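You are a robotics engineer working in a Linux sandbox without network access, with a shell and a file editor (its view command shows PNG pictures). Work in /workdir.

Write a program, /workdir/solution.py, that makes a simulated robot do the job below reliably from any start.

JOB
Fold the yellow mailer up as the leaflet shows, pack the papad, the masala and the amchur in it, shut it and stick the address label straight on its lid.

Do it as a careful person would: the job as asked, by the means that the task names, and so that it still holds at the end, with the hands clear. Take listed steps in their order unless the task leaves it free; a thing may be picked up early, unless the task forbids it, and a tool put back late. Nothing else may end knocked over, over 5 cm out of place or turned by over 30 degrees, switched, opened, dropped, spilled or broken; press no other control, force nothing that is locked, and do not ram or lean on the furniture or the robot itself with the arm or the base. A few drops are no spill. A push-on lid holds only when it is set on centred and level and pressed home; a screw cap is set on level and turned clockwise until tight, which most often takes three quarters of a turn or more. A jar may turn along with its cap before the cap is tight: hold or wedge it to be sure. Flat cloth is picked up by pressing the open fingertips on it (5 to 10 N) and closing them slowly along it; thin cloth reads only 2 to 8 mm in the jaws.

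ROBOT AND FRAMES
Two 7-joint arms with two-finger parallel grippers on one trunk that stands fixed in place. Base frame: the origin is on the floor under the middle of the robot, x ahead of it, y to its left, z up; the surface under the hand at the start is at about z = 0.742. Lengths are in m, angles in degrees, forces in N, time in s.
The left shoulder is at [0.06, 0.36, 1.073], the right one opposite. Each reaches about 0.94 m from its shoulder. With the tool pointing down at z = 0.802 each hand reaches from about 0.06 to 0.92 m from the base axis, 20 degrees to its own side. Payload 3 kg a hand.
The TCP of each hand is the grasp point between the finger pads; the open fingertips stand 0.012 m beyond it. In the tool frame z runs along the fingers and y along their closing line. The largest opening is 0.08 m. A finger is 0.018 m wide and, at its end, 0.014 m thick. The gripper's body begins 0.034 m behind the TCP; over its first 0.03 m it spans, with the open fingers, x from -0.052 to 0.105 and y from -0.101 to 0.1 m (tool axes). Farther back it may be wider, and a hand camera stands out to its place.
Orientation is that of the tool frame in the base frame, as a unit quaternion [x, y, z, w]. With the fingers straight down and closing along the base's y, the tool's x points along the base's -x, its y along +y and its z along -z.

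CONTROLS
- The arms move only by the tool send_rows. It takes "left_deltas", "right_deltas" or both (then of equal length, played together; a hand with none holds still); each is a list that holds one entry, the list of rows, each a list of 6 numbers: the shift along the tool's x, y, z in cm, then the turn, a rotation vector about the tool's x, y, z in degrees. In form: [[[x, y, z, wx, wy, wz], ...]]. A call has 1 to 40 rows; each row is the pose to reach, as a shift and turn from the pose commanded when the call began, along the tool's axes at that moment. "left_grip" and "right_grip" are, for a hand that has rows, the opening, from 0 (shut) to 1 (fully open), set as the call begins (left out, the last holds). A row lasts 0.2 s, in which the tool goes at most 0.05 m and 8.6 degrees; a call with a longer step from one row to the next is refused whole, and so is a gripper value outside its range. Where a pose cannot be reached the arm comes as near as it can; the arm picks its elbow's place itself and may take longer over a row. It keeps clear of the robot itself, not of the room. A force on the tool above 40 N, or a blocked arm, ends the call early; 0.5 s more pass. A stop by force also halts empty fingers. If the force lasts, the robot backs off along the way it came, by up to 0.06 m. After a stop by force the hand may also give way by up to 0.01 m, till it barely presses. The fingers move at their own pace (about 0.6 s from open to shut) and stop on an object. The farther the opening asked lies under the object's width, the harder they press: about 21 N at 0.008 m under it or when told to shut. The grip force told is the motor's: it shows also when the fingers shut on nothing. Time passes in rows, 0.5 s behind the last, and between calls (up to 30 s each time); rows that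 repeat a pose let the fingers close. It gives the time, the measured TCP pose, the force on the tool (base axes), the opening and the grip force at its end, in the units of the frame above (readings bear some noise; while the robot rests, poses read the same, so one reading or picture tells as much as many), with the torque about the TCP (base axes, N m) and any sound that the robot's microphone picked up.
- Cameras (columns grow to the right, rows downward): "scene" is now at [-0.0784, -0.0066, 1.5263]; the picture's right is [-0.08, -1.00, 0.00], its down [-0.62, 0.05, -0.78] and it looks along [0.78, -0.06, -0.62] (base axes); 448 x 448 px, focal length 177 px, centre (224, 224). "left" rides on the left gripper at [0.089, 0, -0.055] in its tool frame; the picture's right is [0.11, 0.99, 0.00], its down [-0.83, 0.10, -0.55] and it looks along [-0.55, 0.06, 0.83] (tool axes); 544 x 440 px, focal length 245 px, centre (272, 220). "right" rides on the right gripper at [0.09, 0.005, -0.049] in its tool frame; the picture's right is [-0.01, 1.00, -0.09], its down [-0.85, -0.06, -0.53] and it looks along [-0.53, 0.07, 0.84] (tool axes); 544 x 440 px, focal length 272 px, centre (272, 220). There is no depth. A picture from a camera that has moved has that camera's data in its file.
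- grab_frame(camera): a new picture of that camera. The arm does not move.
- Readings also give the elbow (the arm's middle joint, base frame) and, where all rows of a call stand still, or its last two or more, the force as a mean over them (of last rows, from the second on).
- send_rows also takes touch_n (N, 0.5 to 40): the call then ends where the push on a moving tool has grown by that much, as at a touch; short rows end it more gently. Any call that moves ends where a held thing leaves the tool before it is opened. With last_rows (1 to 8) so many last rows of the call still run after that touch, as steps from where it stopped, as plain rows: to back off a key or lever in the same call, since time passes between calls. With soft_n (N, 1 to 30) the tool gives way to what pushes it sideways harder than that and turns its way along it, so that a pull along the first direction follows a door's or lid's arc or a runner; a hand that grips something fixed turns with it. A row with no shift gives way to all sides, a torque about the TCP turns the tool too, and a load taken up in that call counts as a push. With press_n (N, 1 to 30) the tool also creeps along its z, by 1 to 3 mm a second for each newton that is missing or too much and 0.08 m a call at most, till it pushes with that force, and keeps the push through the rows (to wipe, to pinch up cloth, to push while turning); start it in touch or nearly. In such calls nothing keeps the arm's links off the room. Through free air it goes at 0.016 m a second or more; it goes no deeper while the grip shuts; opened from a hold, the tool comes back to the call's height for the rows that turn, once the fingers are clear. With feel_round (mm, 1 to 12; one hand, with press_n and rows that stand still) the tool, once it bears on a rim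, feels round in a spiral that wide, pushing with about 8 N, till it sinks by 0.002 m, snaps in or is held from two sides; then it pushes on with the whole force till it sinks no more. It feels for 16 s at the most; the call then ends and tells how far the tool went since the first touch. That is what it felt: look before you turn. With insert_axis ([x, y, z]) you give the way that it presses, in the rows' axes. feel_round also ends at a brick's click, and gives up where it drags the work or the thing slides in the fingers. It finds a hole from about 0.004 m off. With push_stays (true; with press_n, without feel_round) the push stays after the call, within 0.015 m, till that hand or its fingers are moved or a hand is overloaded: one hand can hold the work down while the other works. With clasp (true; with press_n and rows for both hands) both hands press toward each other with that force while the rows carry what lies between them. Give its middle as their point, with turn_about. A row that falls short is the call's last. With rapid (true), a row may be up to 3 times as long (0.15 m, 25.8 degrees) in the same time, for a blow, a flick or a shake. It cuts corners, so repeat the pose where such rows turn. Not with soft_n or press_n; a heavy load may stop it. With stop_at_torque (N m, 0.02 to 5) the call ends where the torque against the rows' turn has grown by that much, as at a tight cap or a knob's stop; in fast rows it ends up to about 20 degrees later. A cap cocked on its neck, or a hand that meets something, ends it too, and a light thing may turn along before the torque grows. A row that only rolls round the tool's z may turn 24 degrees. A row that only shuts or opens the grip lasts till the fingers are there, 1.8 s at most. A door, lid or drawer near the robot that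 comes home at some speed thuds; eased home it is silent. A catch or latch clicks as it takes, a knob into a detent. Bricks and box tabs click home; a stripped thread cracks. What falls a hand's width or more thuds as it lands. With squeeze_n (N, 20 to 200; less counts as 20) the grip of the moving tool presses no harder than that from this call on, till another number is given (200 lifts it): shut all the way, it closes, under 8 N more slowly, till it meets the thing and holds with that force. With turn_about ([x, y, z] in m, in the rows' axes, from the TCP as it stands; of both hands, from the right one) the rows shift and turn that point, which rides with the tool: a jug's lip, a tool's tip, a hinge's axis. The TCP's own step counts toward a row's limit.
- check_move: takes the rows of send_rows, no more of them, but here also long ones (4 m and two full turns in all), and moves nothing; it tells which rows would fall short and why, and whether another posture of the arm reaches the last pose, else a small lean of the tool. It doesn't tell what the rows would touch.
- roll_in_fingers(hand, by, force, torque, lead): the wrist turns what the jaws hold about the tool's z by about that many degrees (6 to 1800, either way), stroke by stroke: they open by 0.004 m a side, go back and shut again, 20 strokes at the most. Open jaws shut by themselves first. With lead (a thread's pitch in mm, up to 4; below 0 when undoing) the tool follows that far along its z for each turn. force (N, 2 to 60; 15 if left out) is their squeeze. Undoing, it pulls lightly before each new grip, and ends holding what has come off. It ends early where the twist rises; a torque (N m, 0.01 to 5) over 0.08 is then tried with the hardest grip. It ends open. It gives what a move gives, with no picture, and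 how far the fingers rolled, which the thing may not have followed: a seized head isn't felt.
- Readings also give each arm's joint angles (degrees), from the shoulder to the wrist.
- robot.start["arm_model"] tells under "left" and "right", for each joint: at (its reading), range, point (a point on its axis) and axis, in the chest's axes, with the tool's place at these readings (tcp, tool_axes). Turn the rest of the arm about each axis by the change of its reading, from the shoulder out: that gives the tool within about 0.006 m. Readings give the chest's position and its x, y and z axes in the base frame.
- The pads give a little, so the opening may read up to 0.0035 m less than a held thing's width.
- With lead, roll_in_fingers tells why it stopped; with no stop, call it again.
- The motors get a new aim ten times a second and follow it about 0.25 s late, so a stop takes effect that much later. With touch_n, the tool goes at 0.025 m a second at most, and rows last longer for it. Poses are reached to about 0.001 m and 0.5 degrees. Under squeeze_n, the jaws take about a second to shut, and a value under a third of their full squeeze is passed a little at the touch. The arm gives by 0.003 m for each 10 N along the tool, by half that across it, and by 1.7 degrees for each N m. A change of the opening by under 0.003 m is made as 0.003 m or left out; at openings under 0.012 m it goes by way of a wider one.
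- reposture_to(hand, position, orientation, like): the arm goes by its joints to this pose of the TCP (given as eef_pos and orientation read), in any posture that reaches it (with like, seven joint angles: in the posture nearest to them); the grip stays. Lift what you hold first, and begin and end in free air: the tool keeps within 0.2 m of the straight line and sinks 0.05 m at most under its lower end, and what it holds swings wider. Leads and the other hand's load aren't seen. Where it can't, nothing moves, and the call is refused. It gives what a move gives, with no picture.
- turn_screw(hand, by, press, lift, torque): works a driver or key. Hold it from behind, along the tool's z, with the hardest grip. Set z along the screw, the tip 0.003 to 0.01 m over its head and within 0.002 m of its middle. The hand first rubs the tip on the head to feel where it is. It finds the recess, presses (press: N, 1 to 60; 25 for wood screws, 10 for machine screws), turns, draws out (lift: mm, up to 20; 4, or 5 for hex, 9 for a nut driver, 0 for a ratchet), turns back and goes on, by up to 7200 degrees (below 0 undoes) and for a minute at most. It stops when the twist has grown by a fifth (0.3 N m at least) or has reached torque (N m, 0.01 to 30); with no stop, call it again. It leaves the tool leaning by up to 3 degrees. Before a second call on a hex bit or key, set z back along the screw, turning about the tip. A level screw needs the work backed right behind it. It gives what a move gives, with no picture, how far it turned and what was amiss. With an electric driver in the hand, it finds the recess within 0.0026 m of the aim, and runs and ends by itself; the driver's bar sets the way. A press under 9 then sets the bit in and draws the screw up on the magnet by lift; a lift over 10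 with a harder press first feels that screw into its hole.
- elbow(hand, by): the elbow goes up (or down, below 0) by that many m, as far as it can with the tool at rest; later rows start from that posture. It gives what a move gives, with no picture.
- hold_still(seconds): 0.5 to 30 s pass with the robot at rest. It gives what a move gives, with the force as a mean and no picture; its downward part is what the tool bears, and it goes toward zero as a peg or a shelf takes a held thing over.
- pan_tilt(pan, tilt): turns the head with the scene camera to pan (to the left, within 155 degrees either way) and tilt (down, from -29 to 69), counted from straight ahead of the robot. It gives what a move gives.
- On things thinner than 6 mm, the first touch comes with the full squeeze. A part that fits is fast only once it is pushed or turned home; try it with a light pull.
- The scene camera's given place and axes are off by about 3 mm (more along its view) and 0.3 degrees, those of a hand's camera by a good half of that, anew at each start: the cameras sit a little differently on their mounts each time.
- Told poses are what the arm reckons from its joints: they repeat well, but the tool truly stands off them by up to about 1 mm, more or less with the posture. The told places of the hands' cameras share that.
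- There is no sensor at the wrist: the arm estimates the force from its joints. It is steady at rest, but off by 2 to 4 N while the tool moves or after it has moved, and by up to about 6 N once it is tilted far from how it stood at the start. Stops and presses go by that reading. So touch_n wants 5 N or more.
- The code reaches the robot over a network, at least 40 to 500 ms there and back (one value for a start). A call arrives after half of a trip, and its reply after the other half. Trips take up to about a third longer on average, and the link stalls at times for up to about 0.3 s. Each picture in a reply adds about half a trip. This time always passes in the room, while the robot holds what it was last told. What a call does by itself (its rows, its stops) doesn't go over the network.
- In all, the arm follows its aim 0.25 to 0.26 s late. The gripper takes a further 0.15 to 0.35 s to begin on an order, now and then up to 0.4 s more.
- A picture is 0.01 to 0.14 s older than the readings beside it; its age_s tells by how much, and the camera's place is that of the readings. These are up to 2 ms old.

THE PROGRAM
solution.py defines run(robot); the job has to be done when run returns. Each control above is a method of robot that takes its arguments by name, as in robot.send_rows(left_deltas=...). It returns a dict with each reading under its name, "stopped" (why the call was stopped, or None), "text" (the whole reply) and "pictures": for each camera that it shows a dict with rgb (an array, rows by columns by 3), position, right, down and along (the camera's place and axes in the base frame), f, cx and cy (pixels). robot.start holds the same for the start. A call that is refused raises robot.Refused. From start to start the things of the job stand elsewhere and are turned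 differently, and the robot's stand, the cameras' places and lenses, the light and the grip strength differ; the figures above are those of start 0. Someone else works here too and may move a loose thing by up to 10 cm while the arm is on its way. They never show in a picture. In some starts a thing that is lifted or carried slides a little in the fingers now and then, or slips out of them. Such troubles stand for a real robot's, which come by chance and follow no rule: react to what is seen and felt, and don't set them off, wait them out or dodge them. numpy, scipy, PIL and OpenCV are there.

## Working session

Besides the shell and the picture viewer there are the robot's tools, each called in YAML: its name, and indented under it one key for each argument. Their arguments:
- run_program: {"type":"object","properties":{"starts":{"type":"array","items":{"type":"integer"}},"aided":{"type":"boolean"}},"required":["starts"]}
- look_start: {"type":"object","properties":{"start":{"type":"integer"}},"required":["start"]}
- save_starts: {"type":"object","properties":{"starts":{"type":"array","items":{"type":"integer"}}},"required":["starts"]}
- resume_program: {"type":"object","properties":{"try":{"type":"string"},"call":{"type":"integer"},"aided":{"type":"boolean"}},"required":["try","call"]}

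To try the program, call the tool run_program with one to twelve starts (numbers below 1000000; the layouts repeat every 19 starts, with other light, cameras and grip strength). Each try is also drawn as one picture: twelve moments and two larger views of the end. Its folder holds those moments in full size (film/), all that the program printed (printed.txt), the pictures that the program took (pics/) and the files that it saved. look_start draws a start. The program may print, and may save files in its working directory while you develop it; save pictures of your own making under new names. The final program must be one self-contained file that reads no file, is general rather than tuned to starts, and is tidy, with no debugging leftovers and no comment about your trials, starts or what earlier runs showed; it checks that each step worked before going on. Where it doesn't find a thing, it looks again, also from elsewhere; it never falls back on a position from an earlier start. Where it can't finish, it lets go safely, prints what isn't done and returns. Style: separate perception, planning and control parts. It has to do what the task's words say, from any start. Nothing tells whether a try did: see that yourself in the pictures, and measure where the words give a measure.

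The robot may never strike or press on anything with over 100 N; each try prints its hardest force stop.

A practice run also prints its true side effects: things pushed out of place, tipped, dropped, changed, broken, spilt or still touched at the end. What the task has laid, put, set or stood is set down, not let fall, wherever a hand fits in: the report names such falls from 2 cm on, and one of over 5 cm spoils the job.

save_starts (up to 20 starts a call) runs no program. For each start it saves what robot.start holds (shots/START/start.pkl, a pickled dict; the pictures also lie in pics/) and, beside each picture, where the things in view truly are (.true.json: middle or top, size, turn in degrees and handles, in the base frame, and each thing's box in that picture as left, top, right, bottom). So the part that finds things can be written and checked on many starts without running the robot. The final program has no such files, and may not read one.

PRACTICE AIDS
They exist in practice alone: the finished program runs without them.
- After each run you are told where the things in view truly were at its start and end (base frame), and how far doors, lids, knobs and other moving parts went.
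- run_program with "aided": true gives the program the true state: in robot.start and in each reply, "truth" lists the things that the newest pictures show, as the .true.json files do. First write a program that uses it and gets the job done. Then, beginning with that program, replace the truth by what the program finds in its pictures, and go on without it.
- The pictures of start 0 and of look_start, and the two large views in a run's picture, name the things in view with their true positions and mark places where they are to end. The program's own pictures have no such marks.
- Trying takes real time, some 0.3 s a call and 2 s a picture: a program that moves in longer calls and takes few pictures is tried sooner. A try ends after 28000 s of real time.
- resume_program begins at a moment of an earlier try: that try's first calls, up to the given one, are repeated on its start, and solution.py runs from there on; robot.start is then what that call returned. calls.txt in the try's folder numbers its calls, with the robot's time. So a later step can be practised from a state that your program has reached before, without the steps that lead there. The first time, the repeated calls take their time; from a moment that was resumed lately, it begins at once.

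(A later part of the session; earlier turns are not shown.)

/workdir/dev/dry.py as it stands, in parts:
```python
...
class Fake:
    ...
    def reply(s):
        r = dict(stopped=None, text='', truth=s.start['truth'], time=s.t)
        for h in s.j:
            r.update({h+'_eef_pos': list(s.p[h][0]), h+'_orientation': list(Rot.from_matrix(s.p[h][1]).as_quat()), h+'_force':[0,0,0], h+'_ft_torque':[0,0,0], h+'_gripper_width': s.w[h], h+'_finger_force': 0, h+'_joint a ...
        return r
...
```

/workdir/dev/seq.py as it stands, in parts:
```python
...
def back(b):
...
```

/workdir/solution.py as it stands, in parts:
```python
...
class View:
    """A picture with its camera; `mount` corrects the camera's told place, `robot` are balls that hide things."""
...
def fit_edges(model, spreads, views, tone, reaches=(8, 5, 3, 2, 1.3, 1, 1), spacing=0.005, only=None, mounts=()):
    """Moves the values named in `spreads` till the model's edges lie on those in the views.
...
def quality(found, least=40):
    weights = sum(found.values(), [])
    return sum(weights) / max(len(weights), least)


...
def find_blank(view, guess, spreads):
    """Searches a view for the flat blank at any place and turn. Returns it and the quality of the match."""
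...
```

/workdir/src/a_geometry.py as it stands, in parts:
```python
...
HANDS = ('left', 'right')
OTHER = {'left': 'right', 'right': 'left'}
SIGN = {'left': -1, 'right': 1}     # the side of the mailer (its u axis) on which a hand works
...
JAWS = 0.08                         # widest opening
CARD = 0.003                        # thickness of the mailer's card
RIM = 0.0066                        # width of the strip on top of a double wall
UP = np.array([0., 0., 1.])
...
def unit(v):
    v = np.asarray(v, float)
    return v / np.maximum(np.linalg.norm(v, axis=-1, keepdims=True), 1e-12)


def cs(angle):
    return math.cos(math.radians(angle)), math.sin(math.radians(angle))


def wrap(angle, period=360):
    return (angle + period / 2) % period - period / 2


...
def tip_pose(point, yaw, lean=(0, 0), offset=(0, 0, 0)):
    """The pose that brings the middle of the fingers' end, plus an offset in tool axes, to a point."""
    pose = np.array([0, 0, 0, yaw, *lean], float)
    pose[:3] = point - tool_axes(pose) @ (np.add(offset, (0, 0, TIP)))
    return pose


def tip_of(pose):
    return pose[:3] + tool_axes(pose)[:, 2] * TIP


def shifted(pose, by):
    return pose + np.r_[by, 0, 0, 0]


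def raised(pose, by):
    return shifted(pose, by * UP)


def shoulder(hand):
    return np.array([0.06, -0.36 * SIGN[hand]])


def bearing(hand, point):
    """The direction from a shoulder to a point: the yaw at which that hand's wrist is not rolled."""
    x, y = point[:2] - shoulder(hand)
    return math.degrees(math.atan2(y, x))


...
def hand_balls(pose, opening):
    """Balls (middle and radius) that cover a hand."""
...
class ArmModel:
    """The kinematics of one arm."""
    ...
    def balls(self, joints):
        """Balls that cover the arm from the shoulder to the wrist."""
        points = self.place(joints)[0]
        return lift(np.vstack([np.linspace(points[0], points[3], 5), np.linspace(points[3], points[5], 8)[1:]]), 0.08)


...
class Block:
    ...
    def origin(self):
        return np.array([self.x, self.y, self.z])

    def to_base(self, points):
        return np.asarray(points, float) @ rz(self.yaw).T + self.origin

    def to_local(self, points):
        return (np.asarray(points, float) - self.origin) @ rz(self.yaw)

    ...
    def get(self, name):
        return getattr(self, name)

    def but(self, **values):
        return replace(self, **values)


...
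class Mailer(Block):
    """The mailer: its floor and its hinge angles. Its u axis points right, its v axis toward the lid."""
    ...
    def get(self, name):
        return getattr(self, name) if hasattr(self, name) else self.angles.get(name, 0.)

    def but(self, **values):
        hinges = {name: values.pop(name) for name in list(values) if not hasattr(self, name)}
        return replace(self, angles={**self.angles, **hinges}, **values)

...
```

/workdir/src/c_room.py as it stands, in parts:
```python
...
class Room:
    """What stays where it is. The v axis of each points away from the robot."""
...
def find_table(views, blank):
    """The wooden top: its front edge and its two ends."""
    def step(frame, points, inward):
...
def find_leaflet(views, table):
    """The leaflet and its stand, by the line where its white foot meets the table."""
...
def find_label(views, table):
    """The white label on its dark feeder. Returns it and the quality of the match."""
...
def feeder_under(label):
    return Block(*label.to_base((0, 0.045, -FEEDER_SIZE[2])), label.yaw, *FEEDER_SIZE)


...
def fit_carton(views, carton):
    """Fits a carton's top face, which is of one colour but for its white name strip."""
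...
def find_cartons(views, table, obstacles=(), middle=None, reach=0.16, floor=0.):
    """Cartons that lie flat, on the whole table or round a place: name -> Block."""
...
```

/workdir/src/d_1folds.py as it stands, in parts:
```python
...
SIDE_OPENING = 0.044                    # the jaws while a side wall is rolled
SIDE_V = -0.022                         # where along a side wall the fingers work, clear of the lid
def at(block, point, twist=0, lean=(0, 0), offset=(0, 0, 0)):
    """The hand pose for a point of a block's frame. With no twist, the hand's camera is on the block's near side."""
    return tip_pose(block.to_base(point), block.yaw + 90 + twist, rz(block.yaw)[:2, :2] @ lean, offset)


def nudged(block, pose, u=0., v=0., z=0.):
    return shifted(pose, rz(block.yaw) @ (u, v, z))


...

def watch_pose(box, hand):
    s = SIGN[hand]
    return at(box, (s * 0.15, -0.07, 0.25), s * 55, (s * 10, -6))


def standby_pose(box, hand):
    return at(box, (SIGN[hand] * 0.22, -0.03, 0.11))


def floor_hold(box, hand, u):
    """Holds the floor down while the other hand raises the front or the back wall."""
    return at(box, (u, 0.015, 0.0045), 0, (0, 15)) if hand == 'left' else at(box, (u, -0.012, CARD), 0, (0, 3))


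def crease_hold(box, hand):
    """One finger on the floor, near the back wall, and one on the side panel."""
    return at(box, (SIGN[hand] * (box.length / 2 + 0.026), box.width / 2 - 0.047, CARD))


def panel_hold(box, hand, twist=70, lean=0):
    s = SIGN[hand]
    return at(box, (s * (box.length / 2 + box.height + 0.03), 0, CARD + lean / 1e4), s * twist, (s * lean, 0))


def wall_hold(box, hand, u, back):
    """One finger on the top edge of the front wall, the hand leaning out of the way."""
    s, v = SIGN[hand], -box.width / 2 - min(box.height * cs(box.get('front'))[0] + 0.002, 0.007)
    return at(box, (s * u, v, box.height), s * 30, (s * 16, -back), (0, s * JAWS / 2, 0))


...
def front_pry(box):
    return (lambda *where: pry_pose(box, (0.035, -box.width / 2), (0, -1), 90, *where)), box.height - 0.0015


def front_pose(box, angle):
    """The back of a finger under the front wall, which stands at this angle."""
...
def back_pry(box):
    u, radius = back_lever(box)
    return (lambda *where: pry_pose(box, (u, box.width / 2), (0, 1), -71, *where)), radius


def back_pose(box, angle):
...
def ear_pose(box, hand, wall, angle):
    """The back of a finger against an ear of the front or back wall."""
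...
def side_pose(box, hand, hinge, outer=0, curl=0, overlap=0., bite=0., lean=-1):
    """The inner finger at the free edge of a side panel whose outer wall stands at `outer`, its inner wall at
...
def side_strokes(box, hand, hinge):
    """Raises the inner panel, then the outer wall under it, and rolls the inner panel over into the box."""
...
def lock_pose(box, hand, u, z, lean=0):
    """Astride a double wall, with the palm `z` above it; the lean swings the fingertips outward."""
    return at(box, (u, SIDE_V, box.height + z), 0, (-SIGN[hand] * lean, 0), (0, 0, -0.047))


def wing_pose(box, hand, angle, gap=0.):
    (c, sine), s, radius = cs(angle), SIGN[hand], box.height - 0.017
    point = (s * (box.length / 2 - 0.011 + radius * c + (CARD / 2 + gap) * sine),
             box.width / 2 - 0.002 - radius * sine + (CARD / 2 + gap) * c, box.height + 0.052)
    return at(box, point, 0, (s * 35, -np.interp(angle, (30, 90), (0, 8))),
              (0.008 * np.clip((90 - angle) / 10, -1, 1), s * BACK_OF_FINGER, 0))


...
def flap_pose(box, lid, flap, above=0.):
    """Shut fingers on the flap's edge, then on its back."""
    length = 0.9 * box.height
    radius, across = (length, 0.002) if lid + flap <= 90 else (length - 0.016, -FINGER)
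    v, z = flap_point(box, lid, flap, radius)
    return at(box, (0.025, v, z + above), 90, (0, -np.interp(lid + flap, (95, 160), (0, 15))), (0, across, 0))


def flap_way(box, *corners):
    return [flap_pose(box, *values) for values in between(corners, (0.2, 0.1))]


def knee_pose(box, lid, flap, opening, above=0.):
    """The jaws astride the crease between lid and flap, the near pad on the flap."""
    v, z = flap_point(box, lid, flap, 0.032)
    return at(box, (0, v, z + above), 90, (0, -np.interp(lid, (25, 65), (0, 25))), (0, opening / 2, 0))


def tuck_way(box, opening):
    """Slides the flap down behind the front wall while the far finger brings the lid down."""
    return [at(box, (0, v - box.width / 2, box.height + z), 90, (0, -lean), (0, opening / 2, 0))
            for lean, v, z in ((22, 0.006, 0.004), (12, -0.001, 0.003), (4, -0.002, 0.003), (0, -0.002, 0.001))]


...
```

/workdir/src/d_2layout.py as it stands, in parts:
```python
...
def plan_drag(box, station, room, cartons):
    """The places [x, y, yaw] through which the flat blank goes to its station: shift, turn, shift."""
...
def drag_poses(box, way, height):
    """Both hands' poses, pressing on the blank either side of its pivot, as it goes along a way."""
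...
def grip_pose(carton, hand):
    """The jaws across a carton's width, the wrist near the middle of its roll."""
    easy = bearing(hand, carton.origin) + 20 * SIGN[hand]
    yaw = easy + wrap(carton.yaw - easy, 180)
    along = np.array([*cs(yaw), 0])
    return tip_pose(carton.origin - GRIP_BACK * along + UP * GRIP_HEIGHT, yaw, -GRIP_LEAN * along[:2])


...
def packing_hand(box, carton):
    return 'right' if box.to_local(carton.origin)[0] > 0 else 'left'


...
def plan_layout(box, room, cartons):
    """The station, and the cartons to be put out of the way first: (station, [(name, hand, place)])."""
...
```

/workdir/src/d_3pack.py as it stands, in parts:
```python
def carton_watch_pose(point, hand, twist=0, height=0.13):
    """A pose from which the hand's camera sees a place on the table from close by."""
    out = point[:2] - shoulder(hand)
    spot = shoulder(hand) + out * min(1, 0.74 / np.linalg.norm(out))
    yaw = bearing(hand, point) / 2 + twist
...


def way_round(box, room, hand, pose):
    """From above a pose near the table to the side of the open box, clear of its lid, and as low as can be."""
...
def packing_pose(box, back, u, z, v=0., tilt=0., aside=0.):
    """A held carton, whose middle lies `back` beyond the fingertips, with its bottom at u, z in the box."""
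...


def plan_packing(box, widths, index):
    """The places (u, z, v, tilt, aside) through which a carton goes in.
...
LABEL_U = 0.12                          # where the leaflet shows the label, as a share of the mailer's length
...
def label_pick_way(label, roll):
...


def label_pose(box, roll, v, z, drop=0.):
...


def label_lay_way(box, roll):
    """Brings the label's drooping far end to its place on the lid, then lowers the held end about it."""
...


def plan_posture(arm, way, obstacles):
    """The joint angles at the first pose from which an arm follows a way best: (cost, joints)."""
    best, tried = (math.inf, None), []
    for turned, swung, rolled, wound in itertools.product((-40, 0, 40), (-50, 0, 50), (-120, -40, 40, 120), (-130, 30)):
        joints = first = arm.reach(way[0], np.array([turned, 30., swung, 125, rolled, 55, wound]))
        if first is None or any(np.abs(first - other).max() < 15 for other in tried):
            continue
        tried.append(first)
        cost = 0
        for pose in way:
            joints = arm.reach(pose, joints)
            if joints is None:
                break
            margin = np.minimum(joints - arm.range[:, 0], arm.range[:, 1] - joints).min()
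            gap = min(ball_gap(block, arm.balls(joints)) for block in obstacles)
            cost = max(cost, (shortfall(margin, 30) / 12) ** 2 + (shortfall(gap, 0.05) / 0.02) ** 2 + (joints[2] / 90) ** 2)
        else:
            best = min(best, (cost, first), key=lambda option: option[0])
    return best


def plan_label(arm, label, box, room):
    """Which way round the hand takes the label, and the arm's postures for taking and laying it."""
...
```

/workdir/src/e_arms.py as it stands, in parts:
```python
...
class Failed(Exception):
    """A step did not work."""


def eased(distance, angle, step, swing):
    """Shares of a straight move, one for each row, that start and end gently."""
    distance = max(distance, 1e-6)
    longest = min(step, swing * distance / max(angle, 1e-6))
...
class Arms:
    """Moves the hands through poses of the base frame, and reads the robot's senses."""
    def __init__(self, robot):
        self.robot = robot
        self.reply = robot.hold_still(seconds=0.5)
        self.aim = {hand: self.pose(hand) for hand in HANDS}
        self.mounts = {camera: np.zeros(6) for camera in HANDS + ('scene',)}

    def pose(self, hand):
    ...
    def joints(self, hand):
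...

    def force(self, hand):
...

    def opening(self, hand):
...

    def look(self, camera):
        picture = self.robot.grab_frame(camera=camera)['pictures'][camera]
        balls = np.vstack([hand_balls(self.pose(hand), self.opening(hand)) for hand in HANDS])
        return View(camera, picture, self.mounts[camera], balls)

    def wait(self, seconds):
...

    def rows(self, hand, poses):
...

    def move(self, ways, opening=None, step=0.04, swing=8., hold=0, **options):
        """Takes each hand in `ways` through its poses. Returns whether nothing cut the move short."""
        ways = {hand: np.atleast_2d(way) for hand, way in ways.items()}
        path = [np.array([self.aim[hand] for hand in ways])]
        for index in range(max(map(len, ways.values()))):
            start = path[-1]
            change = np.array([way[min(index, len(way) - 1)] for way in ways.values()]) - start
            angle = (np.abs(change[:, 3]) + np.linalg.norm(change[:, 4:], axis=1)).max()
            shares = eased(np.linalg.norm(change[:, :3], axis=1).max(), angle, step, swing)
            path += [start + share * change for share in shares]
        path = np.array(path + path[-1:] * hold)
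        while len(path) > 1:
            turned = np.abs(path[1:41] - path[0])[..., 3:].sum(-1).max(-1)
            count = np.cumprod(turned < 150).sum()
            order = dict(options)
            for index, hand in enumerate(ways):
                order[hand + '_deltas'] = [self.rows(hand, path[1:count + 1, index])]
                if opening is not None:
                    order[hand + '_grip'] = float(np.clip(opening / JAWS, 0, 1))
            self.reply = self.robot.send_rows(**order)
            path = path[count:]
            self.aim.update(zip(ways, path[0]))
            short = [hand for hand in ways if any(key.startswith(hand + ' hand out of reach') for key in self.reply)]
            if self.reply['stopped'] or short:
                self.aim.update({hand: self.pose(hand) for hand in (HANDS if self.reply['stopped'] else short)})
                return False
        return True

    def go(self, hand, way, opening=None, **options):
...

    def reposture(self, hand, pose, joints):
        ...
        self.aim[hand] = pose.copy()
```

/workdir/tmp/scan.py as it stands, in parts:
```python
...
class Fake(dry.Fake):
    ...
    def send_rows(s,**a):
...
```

```bash
cd /workdir && python3 - <<'E'
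p='src/e_arms.py'; s=open(p).read()
s=s.replace('''    """A step did not work."""
''','''    """A step did not work."""


class Slipped(Failed):
    """What a hand carried has left it."""
''')
s=s.replace('''        self.mounts = {camera: np.zeros(6) for camera in HANDS + ('scene',)}
''','''        self.mounts = {camera: np.zeros(6) for camera in CAMERAS}
        self.models = {hand: ArmModel(robot.start['arm_model'][hand], self.reply['chest position']) for hand in HANDS}
        self.carrier = None
''')
s=s.replace('''        balls = np.vstack([hand_balls(self.pose(hand), self.opening(hand)) for hand in HANDS])
        return View(camera, picture, self.mounts[camera], balls)''','''        balls = [hand_balls(self.pose(hand), self.opening(hand)) for hand in HANDS]
        balls += [self.models[hand].balls(self.joints(hand)) for hand in HANDS]
        return View(camera, picture, self.mounts[camera], np.vstack(balls))''')
i=s.index('    def move('); j=s.index('    def go(')
s=s[:i]+'''    def path(self, ways, step, swing):
        """The poses of the hands in `ways`, row by row."""
        path = [np.array([self.aim[hand] for hand in ways])]
        ways = [np.atleast_2d(way) for way in ways.values()]
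        for index in range(max(map(len, ways))):
            start = path[-1]
            change = np.array([way[min(index, len(way) - 1)] for way in ways]) - start
            angle = (np.abs(change[:, 3]) + np.linalg.norm(change[:, 4:], axis=1)).max()
            shares = eased(np.linalg.norm(change[:, :3], axis=1).max(), angle, step, swing)
            path += [start + share * change for share in shares]
        return path[1:]

    def move(self, ways, opening=None, step=0.04, swing=8., hold=0, **options):
        """Takes each hand in `ways` through its poses. Returns whether a touch that was asked for ended the move."""
        path = self.path(ways, step, swing)
        path, restarts = np.array(path + path[-1:] * hold), 0
        while len(path):
            turned = np.abs(path[:40] - [self.aim[hand] for hand in ways])[..., 3:].sum(-1).max(-1)
            count = np.cumprod(turned < 150).sum()
            order = dict(options)
            for index, hand in enumerate(ways):
                order[hand + '_deltas'] = [self.rows(hand, path[:count, index])]
                if opening is not None:
                    order[hand + '_grip'] = float(np.clip(opening / JAWS, 0, 1))
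            self.reply = self.robot.send_rows(**order)
            self.aim.update(zip(ways, path[count - 1]))
            stopped = self.reply['stopped']
            for hand in HANDS:
                if stopped or any(key.startswith(hand + ' hand out of reach') for key in self.reply):
                    self.aim[hand] = self.pose(hand)
            if not stopped:
                path = path[count:]
            elif 'held thing' in stopped and self.carrier:
                self.carrier = None
                raise Slipped(stopped)
            elif 'held thing' in stopped and restarts < 3:
                restarts += 1
                apart = np.abs(path[:count] - [self.aim[hand] for hand in ways])[..., :3].sum((1, 2))
                path = path[apart.argmin():]
            elif 'touch_n' in options:
                return True
            else:
                raise Failed(stopped)
        return False

'''+s[j:]
open(p,'w').write(s)
p='src/a_geometry.py'; s=open(p).read()
s=s.replace("OTHER = {","CAMERAS = HANDS + ('scene',)\nOTHER = {")
open(p,'w').write(s)
E
cat > src/f_job.py <<'E'


STIFFNESS = 3000                        # of an arm along its tool, N/m
USUAL_BLANK = Mailer(0, 0, 0.742, 0, 0.178, 0.107, 0.058)
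BLANK_SPREADS = dict(x=0.03, y=0.03, yaw=8, length=0.015, width=0.006, height=0.005)


class Job:
    """The steps of the job. Each begins by looking where things are, and ends by checking what it did."""

    def __init__(self, robot):
        self.robot, self.arms = robot, Arms(robot)
        self.go = self.arms.go
        self.box = self.room = self.label = None
        self.cartons = {}

    # ---- Small moves

    def nudge(self, hand, u=0., v=0., z=0., **options):
        self.go(hand, nudged(self.box, self.arms.aim[hand], u, v, z), **options)

    def jaws(self, hand, opening, **options):
        self.go(hand, self.arms.aim[hand], opening, hold=1, **options)

    def press(self, hand, pose, opening=JAWS, force=18, over=0.08):
        self.go(hand, [raised(pose, over), raised(pose, 0.004)], opening)
        self.go(hand, raised(pose, -force / STIFFNESS), step=0.0015)

    def bear(self, hand, force):
        """Goes down till the hand presses with about this force."""
        for _ in range(7):
            missing = force - self.arms.force(hand)[2]
            if missing < 0.2 * force:
                return
            self.nudge(hand, z=-max(0.0025, missing / STIFFNESS), step=0.002)
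        raise Failed('found nothing to hold down')

    def hold_wall(self, hand, u, back=10):
        pose = wall_hold(self.box, hand, u, back)
        self.go(hand, [raised(pose, 0.03), raised(pose, 0.005)], JAWS)
        self.bear(hand, 6)
        self.nudge(hand, v=0.0025, step=0.002)
        self.bear(hand, 20)

    def leave_wall(self, hand):
        self.go(hand, [raised(self.arms.aim[hand], 0.03), standby_pose(self.box, hand)])

    def feel_edge(self, hand, pose_at):
        """Moves a finger along pose_at(distance) till a panel's edge holds it back. Returns that distance."""
        way, done = unit(pose_at(0.01)[:3] - pose_at(0)[:3]), -0.007
        for distance in (0.0025, 0.005, 0.0075):
            self.go(hand, [pose_at(part) for part in np.arange(distance, done + 1e-4, -0.0025)[::-1]])
            done, reached = distance, (self.arms.pose(hand) - pose_at(0))[:3] @ way
            if distance - reached > 0.0015:
                return reached - 0.0003
        raise Failed('felt no edge')

    def feel_table(self, hand, pose, opening):
        """Sets the fingertips on the table. Returns how much higher than reckoned it is."""
        self.go(hand, [raised(pose, z) for z in (0.04, 0.004, 0.001, -0.002)], opening)
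        return self.arms.pose(hand)[2] - pose[2] + 0.0002

    # ---- Looking

    def survey(self):
        """Finds and measures the blank, corrects the cameras by it, and finds everything else on the table."""
        arms = self.arms
        box, fit = find_blank(arms.look('scene'), USUAL_BLANK, BLANK_SPREADS)
        middle = box.to_base((0, 0.05, 0)) if fit > 0.5 else np.array([0.6, 0, box.z])
        above = {hand: np.array([min(middle[0] - 0.03, 0.6), middle[1] - s * 0.25, box.z + 0.36, 0, 15, 0])
                 for hand, s in SIGN.items()}
        arms.move(above, JAWS)
        self.robot.pan_tilt(pan=math.degrees(math.atan2(middle[1], middle[0])), tilt=50)
        wide = [arms.look(camera) for camera in CAMERAS]
        box, fit = max((find_blank(view, USUAL_BLANK, BLANK_SPREADS) for view in wide), key=lambda found: found[1])
        box, found = fit_edges(box, dict(BLANK_SPREADS, z=0.01), wide, blank_edge)
        if quality(found) < 0.6:
            raise Failed('the flat mailer is not to be seen')
        views, feeler = list(wide), min(HANDS, key=lambda hand: abs(np.linalg.norm(box.origin[:2] - shoulder(hand)) - 0.55))
        self.go('right', shifted(above['right'], (0, -0.1, 0)))
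        for hand, s in SIGN.items():
            for pose in measuring_poses(box, hand):
                self.go(hand, pose)
                views.append(arms.look(hand))
            if hand == feeler:
                touch = tip_pose(box.origin + CARD * UP, bearing(hand, box.origin))
                self.go(hand, [raised(touch, 0.04), raised(touch, 0.008)], 0)
                if not self.go(hand, raised(touch, -0.015), step=0.0012, touch_n=7):
                    raise Failed('felt no table')
                box = box.but(z=tip_of(arms.pose(hand))[2] - CARD + 0.0003)
                self.go(hand, raised(touch, 0.2))
            self.go(hand, shifted(above[hand], (0, -0.1 * s, -0.1)), JAWS)
        self.box, found = fit_edges(box, BLANK_SPREADS, views, blank_edge, mounts=CAMERAS)
        if quality(found) < 0.7:
            for mount in arms.mounts.values():
                mount[:] = 0
            raise Failed('the pictures of the mailer do not agree')
        table = find_table(wide[:2], self.box)
        self.label, fit = find_label(wide[:2], table)
        self.room = Room(table, find_leaflet(wide, table), feeder_under(self.label))
        self.cartons = find_cartons(wide[:2], table, (self.room.leaflet, self.room.feeder))
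        if fit < 0.5 or len(self.cartons) < len(CARTONS):
            raise Failed('the label or a carton is not to be seen')

    def track(self, **expected):
        """Looks where the mailer is now; `expected` are hinge angles that should have changed."""
        self.views = [self.arms.look(camera) for camera in CAMERAS]
        self.box = self.box.but(**expected)
        return self.box

    def check(self, **least):
        for name, angle in least.items():
            if self.box.get(name) < angle:
                raise Failed(f"the {name.replace('_', ' ')} stands at {self.box.get(name):.0f} degrees only")

    def find_carton(self, name, hand):
        """Looks for a carton from above where it last was, then from higher up and all over the table."""
        last, room = self.cartons[name], self.room
        for twist, height, middle in ((0, 0.14, last.origin), (-30, 0.25, last.origin), (0, 0.36, None)):
            self.go(hand, carton_watch_pose(last.origin, hand, twist, height), JAWS)
            found = find_cartons([self.arms.look(hand)], room.table, (room.leaflet, room.feeder), middle)
            if name in found:
                self.cartons[name] = found[name]
                return found[name]
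        raise Failed(f'the {name} is not to be seen')

    # ---- Making room

    def take(self, name, hand):
        """Grips a carton across its width, and returns the hand's pose."""
        carton = self.find_carton(name, hand)
        self.go(hand, raised(grip_pose(carton, hand), 0.09))
        views = [self.arms.look(hand)]
        self.go(hand, raised(grip_pose(carton, hand), 0.03))
        carton, fit = fit_carton(views + [self.arms.look(hand)], carton)
        if fit < 0.5:
            raise Failed(f'the {name} is no longer there')
        pose = grip_pose(carton, hand)
        self.go(hand, raised(pose, 0.018), carton.width + 0.022, hold=1)
        if self.go(hand, pose, touch_n=12):
            raise Failed(f'met something beside the {name}')
        self.jaws(hand, 0, squeeze_n=20)
        if abs(self.arms.opening(hand) - carton.width) > 0.007:
            raise Failed(f'missed the {name}')
        self.arms.carrier = hand
        self.cartons[name] = carton.but(width=self.arms.opening(hand) + 0.001)
        return pose

    def let_go(self, hand, opening):
        self.arms.carrier = None
        self.jaws(hand, opening, squeeze_n=200)

    def park(self, name, hand, place):
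        self.arms.move({side: aside_pose(self.box, side) for side in HANDS if side != hand})
        start, goal = self.take(name, hand), grip_pose(place, hand)
        self.go(hand, [raised(start, 0.035), raised(goal, 0.035), raised(goal, 0.008), raised(goal, 0.001)])
        self.let_go(hand, place.width + 0.02)
        self.cartons[name] = self.cartons[name].but(x=place.x, y=place.y, yaw=place.yaw)
        self.nudge(hand, z=0.13)

    def make_room(self):
        """Chooses where the mailer is to be folded, and puts aside the cartons that lie in the way."""
        _, self.station, moves = plan_layout(self.box, self.room, self.cartons)
        for move in moves:
            self.attempt(self.park, *move)

    def drag(self):
        """Slides the blank to its station with both hands."""
        for _ in range(6):
            box, station = self.box, self.station
            if np.linalg.norm(box.origin[:2] - station[:2]) < 0.01 and abs(wrap(box.yaw - station[2])) < 3.5:
                return
            way = np.vstack([(box.x, box.y, box.yaw), plan_drag(box, station, self.room, self.cartons)])
            way = way[np.abs(way[:, 2] - box.yaw) < 70]
            self.arms.move({hand: poses[0] for hand, poses in drag_poses(box, way, 0.13).items()}, 0.008)
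            self.arms.move({hand: poses[0] for hand, poses in drag_poses(box, way, 0.008).items()})
            self.arms.move({hand: poses[0] for hand, poses in drag_poses(box, way, 0.0015).items()}, step=0.0015)
            self.arms.move(drag_poses(box, way, 0.0015), step=0.012, swing=6)
            self.arms.move({hand: raised(self.arms.aim[hand], 0.09) for hand in HANDS})
            self.box = box.but(x=way[-1, 0], y=way[-1, 1], yaw=wrap(box.yaw + 0.85 * (way[-1, 2] - box.yaw)))
            self.arms.move({hand: watch_pose(self.box.but(yaw=-80), hand) for hand in HANDS}, JAWS)
            self.robot.pan_tilt(pan=math.degrees(math.atan2(self.box.y, self.box.x)), tilt=50)
            self.track()
        raise Failed('the mailer does not slide into place')

    # ---- Folding

    def pry(self, hand, pose_at, radius, bite, top):
        """Lifts a flat panel by friction on its edge, so far that it stays a little off the table."""
        z = self.feel_table(hand, pose_at(0, radius + 0.007), JAWS)
        radius -= self.feel_edge(hand, lambda distance: pose_at(0, radius - distance, z))
        scale = 0.055 / radius
        self.go(hand, [pose_at(angle, radius - bite, z)
                       for angle in (2 * scale, 6 * scale, *np.arange(12 * scale, top, 7 * scale), top)])
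        self.go(hand, [pose_at(angle, radius - bite * angle / top, z) for angle in (top - 8, top - 16, top - 24)]
                + [pose_at(top - 24, radius + 0.02, z)])

    def fold_front(self):
        box = self.box
        self.go('right', at(box, (0.1, -0.2, 0.1), 90), JAWS)
        self.press('left', floor_hold(box, 'left', -0.035))
        self.nudge('left', v=-0.003)
        self.pry('right', *front_pry(box), bite=0.0038, top=35)
        self.nudge('left', z=0.015)
        box = self.track(front=12)
        self.check(front=4)
        self.press('left', floor_hold(box, 'left', 0.012 - box.length / 2), over=0.01)
        self.nudge('left', v=-0.003)
        self.go('right', nudged(box, front_pose(box, 5), v=-0.008), step=0.01)
        self.go('right', [front_pose(box, angle) for angle in range(5, 146, 5)])
        self.arms.wait(11)
        self.go('right', [front_pose(box, angle) for angle in range(140, 49, -10)])
        self.nudge('right', 0.15, -0.02, 0.08)
        self.go('left', [raised(self.arms.aim['left'], 0.07), at(box, (-0.2, 0.15, 0.1), -71)])
        self.track(front=82)
        self.check(front=72)

    def fold_back(self):
        box = self.box
        self.go('left', at(box, (-0.2, 0.15, 0.1), -71), JAWS)
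        self.press('right', floor_hold(box, 'right', 0.05))
        self.pry('left', *back_pry(box), bite=0.003, top=38)
        self.go('left', [nudged(box, back_pose(box, 2), v=0.008)] + [back_pose(box, angle) for angle in range(2, 87, 4)])
        self.go('left', [back_pose(box, angle) for angle in range(82, 17, -8)])
        self.go('right', [raised(self.arms.aim['right'], 0.02), at(box, (0.19, -0.005, 0.03)), at(box, (0.19, 0, 0.08), 90)])
        box = self.track(back=42, lid=2)
        self.check(back=25)
        self.press('right', panel_hold(box, 'right', 90, 10), 0.068, 16)
        self.go('left', [back_pose(box, angle) for angle in range(22, 151, 4)])
        self.arms.wait(11)
        self.go('left', [back_pose(box, angle) for angle in range(146, 57, -8)])
        self.nudge('left', -0.1, 0.01)
        self.nudge('right', z=0.09)
        self.arms.move({hand: standby_pose(box, hand) for hand in HANDS}, JAWS)
        self.track(back=82, lid=4)
        self.check(back=72)

    def fold_ear(self, hand, wall):
        box, s = self.box, SIGN[hand]
        first = ear_pose(box, hand, wall, -12)
        self.go(hand, [nudged(box, first, u=s * 0.045, z=0.025), first], JAWS)
        self.go(hand, [ear_pose(box, hand, wall, angle) for angle in (*np.linspace(-5, 61, 10), *range(70, 141, 10))])
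        self.arms.wait(8)
        self.go(hand, [ear_pose(box, hand, wall, angle) for angle in range(126, 65, -12)])
        self.nudge(hand, u=s * 0.07, z=0.01)
        self.track(**{f'{hand}_{wall}_ear': 81})
        self.check(**{f'{hand}_{wall}_ear': 70})

    def fold_right_back_ear(self):
        box, pose = self.box, crease_hold(self.box, 'left')
        self.go('left', [nudged(box, pose, v=-0.012, z=0.072), nudged(box, pose, v=-0.008, z=0.012)], JAWS)
        self.press('left', pose, force=25, over=0.004)
        self.track()
        self.fold_ear('right', 'back')
        self.go('left', [nudged(box, pose, v=-0.008, z=0.008), nudged(box, pose, v=-0.012, z=0.085)])
        self.track()

    def fold_right_front_ear(self):
        self.hold_wall('left', 0.03)
        self.track()
        self.fold_ear('right', 'front')
        self.leave_wall('left')
        self.track()

    def fold_left_ears(self):
        self.press('right', panel_hold(self.box, 'right'), 0.064, 25, 0.07)
        for wall in ('back', 'front'):
            if self.box.get(f'left_{wall}_ear') < 70:
                self.fold_ear('left', wall)
        self.nudge('right', z=0.1)
        self.track()

    def roll_side(self, hand):
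        """Raises a side wall and rolls it over the ears, till its tabs click into the floor."""
        s, holder = SIGN[hand], OTHER[hand]
        self.go(hand, standby_pose(self.box, hand))
        self.hold_wall(holder, self.box.length / 2 - 0.028)
        box = self.track()
        hinge = box.length / 2
        z = self.feel_table(hand, side_pose(box, hand, hinge, bite=-0.007), SIDE_OPENING)
        hinge -= self.feel_edge(hand, lambda bite: raised(side_pose(box, hand, hinge, bite=bite), z))
        first, *strokes = side_strokes(box, hand, hinge)
        for stroke in [[raised(pose, z) for pose in first]] + strokes:
            self.go(hand, stroke)
        self.go(hand, at(box, (s * (hinge - 0.0115), SIDE_V, box.height - 0.032)), 0.028, step=0.002, hold=2)
        if box.get(holder + '_outer') < 45:
            self.nudge(holder, v=0.005, step=0.002)
        else:
            self.leave_wall(holder)
        self.lock(hand, hinge)
        self.leave_wall(holder)
        self.go(hand, standby_pose(box, hand), JAWS)
        self.track(front=89, back=88, **{f'{hand}_{part}': 90 for part in ('outer', 'rim', 'inner', 'front_ear', 'back_ear')})

    def lock(self, hand, hinge):
        box = self.box
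        self.go(hand, lock_pose(box, hand, SIGN[hand] * (hinge - RIM / 2), 0.013), 0, step=0.002, hold=3)
        u = box.to_local(self.arms.pose(hand)[:3])[0]
        self.go(hand, lock_pose(box, hand, u, 0.013), 0.0128, hold=2)
        self.go(hand, lock_pose(box, hand, u, 0.004), step=0.002)
        for lean in (10, 12, 10, 12, 13, 12):
            self.go(hand, lock_pose(box, hand, u, 0.005, lean), step=0.003, swing=2)
            if 'heard' in self.arms.reply:
                break
            self.go(hand, lock_pose(box, hand, u, -0.0065, lean), step=0.002, hold=4)
            if 'heard' in self.arms.reply:
                break
        else:
            raise Failed(f'the {hand} wall does not click home')
        self.go(hand, lock_pose(box, hand, u, 0.006), 0.036)
        self.go(hand, lock_pose(box, hand, u, 0.075))

    # ---- Packing and shutting

    def pack(self, name):
        hand, index = packing_hand(self.box, self.cartons[name]), list(CARTONS).index(name)
        s, box = SIGN[hand], self.box
        self.go(OTHER[hand], nudged(box, standby_pose(box, OTHER[hand]), u=-s * 0.06))
        self.go(hand, [raised(pose, 0.08) for pose in way_round(box, self.room, hand, grip_pose(self.cartons[name], hand))[:0:-1]])
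        way = way_round(box, self.room, hand, self.take(name, hand))
        self.go(hand, way + [packing_pose(box, GRIP_BACK, s * 0.18, box.height + 0.035, -0.05)])
        box = self.track()
        places = plan_packing(box, [self.cartons[key].width for key in CARTONS], index)
        u = places[0][0]
        self.go(hand, [packing_pose(box, GRIP_BACK, *place)
                       for place in ((u, box.height + 0.035, -0.02), (u, box.height + 0.012), places[0])])
        if places[1:]:
            self.go(hand, [packing_pose(box, GRIP_BACK, *place) for place in places[1:]], step=0.008)
        self.let_go(hand, self.cartons[name].width + 0.005)
        u = places[-1][0]
        self.go(hand, [packing_pose(box, GRIP_BACK, *place) for place in ((u, box.height + 0.02), (u, box.height + 0.05, -0.02))])
        self.jaws(hand, JAWS)
        self.track()
        self.go(hand, standby_pose(box, hand))

    def fold_wing(self, hand):
        s, holder = SIGN[hand], OTHER[hand]
        self.hold_wall(holder, 0.035, 18)
        box = self.track()
        first = wing_pose(box, hand, 0, 0.012)
        self.go(hand, [nudged(box, first, u=s * 0.035), first], JAWS)
        self.go(hand, [wing_pose(box, hand, angle) for angle in (*range(0, 40, 8), *range(40, 131, 10), 138, 143, 147, 151, 155)])
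        self.arms.wait(9)
        self.go(hand, [wing_pose(box, hand, angle) for angle in range(126, 65, -12)])
        self.nudge(hand, u=s * 0.05)
        self.leave_wall(holder)
        self.go(hand, standby_pose(box, hand))
        self.track(**{hand + '_wing': 90})
        self.check(**{hand + '_wing': 80})

    def fold_flap(self):
        self.hold_wall('left', self.box.length / 2 - 0.022, 14)
        box = self.track()
        first = flap_pose(box, 2, 0, 0.03)
        self.go('right', [nudged(box, first, u=0.14), first, flap_pose(box, 2, 0, 0.005)], 0)
        self.go('right', flap_pose(box, 2, 0, -0.003), step=0.002)
        self.go('right', flap_way(box, (2, 0, -0.003), (15, 4, -0.004), (12, 25, -0.004), (5, 50, -0.004),
                                  (12, 78, -0.002), (28, 133, 0)))
        self.arms.wait(9)
        self.go('right', flap_way(box, (28, 133, 0), (20, 80, 0), (18, 60, 0.015)))
        self.go('left', [raised(self.arms.aim['left'], 0.025), at(box, (-0.25, -0.07, 0.1), -60)])
        self.track(lid=9, flap=76)
        self.check(flap=60)

    def tuck(self):
        box = self.box
        self.go('right', [knee_pose(box, 9, 76, 0.056, above) for above in (0.02, 0.003)], 0.056)
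        self.go('right', [knee_pose(box, 9 + more / 4, 76 + more, 0.056) for more in range(5, 45, 6)])
        self.go('right', knee_pose(box, 23, 120, 0.04), 0.04, step=0.002, hold=2)
        self.go('right', [knee_pose(box, lid, 120, 0.04) for lid in (*range(28, 61, 4), 63, 66)])
        self.go('right', tuck_way(box, 0.04), step=0.003, swing=3)
        self.nudge('right', v=-0.002, z=0.06)
        self.jaws('right', 0)
        shut = at(box, (0, 0.02 - box.width / 2, box.height + 0.002), 90)
        self.go('right', [raised(shut, 0.006), shut], step=0.004)
        self.arms.wait(4)
        self.nudge('right', z=0.08)
        self.arms.move({hand: watch_pose(box, hand) for hand in HANDS}, JAWS)
        self.track(lid=90, flap=90)
        self.check(lid=86)

    # ---- Labelling

    def stick_label(self):
        box, arms = self.box, self.arms
        views = []
        for twist in (-35, 35):
            self.go('right', carton_watch_pose(self.label.origin, 'right', twist, 0.12))
            views.append(arms.look('right'))
        label, found = fit_edges(self.label, dict(x=0.005, y=0.005, yaw=4), views, label_edge, spacing=0.003)
        if quality(found) < 0.6:
            raise Failed('the label is not on its feeder')
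        cost, roll, taking, laying = plan_label(arms.models['right'], label, box, self.room)
        if math.isinf(cost):
            raise Failed('the label is out of reach')
        high, before, grip, lifted = label_pick_way(label, roll)
        self.nudge('right', z=0.06)
        arms.reposture('right', high, taking)
        self.go('right', [before, grip], 0.028)
        self.go('right', [raised(grip, z) for z in (0, 0.002, 0.006)], 0, hold=2)
        self.go('right', lifted, step=0.015)
        high, *way = label_lay_way(box, roll)
        arms.reposture('right', high, laying)
        self.go('left', [at(box, (-0.2, 0, 0.14), -110), nudged(box, dab_pose(box, 0.05, 0.05, 18), u=-0.1)], 0)
        self.go('right', way[0])
        self.track()
        self.go('right', way[1:])
        self.go('left', [dab_pose(box, 0.03, 0.03, 18), dab_pose(box, 0.022, 0.008, 18)])
        self.go('left', dab_pose(box, 0.022, 0, 18), step=0.002)
        self.go('right', label_pose(box, roll, -0.0245, 0.013, 0.003), 0.006, hold=3)
        self.nudge('right', v=-0.016, step=0.0015)
        self.nudge('right', v=-0.02, step=0.003)
        self.nudge('right', 0.1, -0.02, 0.08)
        for v in np.linspace(0.028, -0.028, 5):
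            self.go('left', [raised(arms.aim['left'], 0.012), dab_pose(box, v, 0.012), dab_pose(box, v, 0.003)], 0.012)
            self.go('left', dab_pose(box, v, -0.003), step=0.002)
        self.go('left', dab_pose(box, 0, 0.1))
        self.jaws('left', JAWS)
        self.track()

    # ---- The whole job

    def attempt(self, step, *arguments):
        step(*arguments)

    def steps(self):
        return [(self.survey,), (self.make_room,), (self.drag,), (self.fold_front,), (self.fold_back,),
                (self.fold_right_back_ear,), (self.fold_right_front_ear,), (self.fold_left_ears,),
                (self.roll_side, 'left'), (self.roll_side, 'right'), *((self.pack, name) for name in CARTONS),
                (self.fold_wing, 'right'), (self.fold_wing, 'left'), (self.fold_flap,), (self.tuck,), (self.stick_label,)]
E
python3 - <<'E'
p='/workdir/src/d_1folds.py'; s=open(p).read()
s=s.replace('''def watch_pose(box, hand):''','''def measuring_poses(box, hand):
    """Views of the blank from three sides and heights, which also tell how the hand's camera sits."""
    middle = box.to_base((0, 0.05, 0))
    toward = bearing(hand, middle)
    x, y = middle[:2] - 0.04 * np.array(cs(toward))
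    return [np.array([x, y, box.z + z, yaw, *(10 * np.array(cs(yaw)))])
            for yaw, z in zip(toward + SIGN[hand] * np.array([-50, 15, 90]), (0.25, 0.13, 0.2))]


def aside_pose(box, hand):
    return np.array([0.42, -0.5 * SIGN[hand], box.z + 0.26, 0, 0, 0])


def watch_pose(box, hand):''')
s=s.replace("    return at(box, (SIGN[hand] * 0.22, -0.03, 0.11))","    return at(box, (SIGN[hand] * 0.23, -0.04, 0.12), SIGN[hand] * 45)")
open(p,'w').write(s)
p='/workdir/src/d_3pack.py'; s=open(p).read()
s=s.replace('''def plan_posture(''','''def dab_pose(box, v, z, lean=0):
    """The left hand's fingertips over the label."""
    return at(box, (LABEL_U * box.length, v, box.height + 0.002 + z), -160, (-0.22 * lean, lean))


def plan_posture(''')
open(p,'w').write(s)
E
grep -n "def sides" -A14 runs/052_start3/solution.py | cut -c1-200; tail -12 runs/052_start3/solution.py | cut -c1-200
```

```text
355:def sides(b):
356-    for h,o in (('left','right'),('right','left')):
357-        n='-+'[h=='right']
358-        b.box(); hold_wall(b,o,b.L/2-0.028); b.box(); b.A.update({'outer'+n:None,'front':85})
359-        a0=side(b,h); need(b,h+' outer wall',80)
360-        if h=='left': away=prop_back(b,o)
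361-        else: go(b,o,[up(b.cmd[o],0.03),b.P(SIDE[h]*0.24,-0.022,0.1)])
362-        lock(b,h,a0); need(b,h+' wall top',75)
363-        if h=='left': go(b,o,away)
364-        b.A.update({k+n:90 for k in ('outer','top','inner','front ear','back ear')})
365-def fake(b): return type(b.r).__name__=='Fake'
366-def pick(b,h,t):
367-    c=np.array(t['centre']); az=math.degrees(math.atan2(c[1]-0.36*SIDE[h],c[0]-0.06))-20*SIDE[h]
368-    yaw=az+(t['yaw']-az+90)%180-90; d=np.array(cs(yaw))
369-    def Q(z):
    go(b,h,up(b.cmd[h],0.08)); b.st('up'); wait(b,10)
def run(robot):
    b = Bot(robot); b.box(); b.H=0.056; b.O[2]=0.7377; P=b.P
    b.A.update(front=90,back=90,lid=2); b.A.update({k+n:90 for k in ('outer','top','inner','front ear','back ear') for n in '+-'})
    go(b,'right',P(0.29,-0.02,0.12))
    pack(b,'left')
    b.box(); hold_wall(b,'left',0.035,-0.002,18); b.box(); wing(b,'right')
    go(b,'left',[up(b.cmd['left'],0.03),P(-0.24,-0.03,0.1)]); go(b,'right',P(0.2,-0.08,0.1))
    b.box(); hold_wall(b,'right',0.035,-0.002,18); b.box(); wing(b,'left')
    go(b,'right',[up(b.cmd['right'],0.03),P(0.24,-0.03,0.1)]); go(b,'left',P(-0.2,-0.08,0.1))
    b.box(); hold_wall(b,'left',b.L/2-0.016,-0.004,22); b.box(); flap(b,'right')
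    go(b,'left',[up(b.cmd['left'],0.03),P(-0.2,-0.03,0.1)]); b.pic('left'); b.pic('right')
```

```bash
cd /workdir && for d in runs/04[4-9]_* runs/05[01]_*; do echo "== $d"; tac $d/solution.py | sed '/^def run/q' | tac | tail -n +3 | grep -n "side(\|lock(" | cut -c1-230; done; ls src; tail -5 src/f_job.py | cut -c1-100
```

```text
== runs/044_start3
== runs/045_start3
== runs/046_start3
5:    a0=side(b,'right'); go(b,'left',[up(b.cmd['left'],0.03),P(-0.2,-0.02,0.12)])
6:    lock(b,'right',a0)
== runs/047_start3
5:    a0=side(b,'right'); go(b,'left',[up(b.cmd['left'],0.03),P(-0.2,-0.02,0.12)])
6:    lock(b,'right',a0)
== runs/048_start3
== runs/049_start3
== runs/050_start3
2:    lock(b,'left',b.L/2); need(b,'left wall top',75)
6:    a0=side(b,'right'); need(b,'right outer wall',80)
7:    lock(b,'right',a0)
== runs/051_start3
1:    go(b,'right',b.rel('right',v=0.005),step=0.002); lock(b,'left',b.L/2); need(b,'left wall top',75)
5:    a0=side(b,'right'); need(b,'right outer wall',80)
6:    lock(b,'right',a0)
a_geometry.py
b_fit.py
c_room.py
d_1folds.py
d_2layout.py
d_3pack.py
e_arms.py
f_job.py
    def steps(self):
        return [(self.survey,), (self.make_room,), (self.drag,), (self.fold_front,), (self.fold_back
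                (self.fold_right_back_ear,), (self.fold_right_front_ear,), (self.fold_left_ears,),
                (self.roll_side, 'left'), (self.roll_side, 'right'), *((self.pack, name) for name in
                (self.fold_wing, 'right'), (self.fold_wing, 'left'), (self.fold_flap,), (self.tuck,)
```

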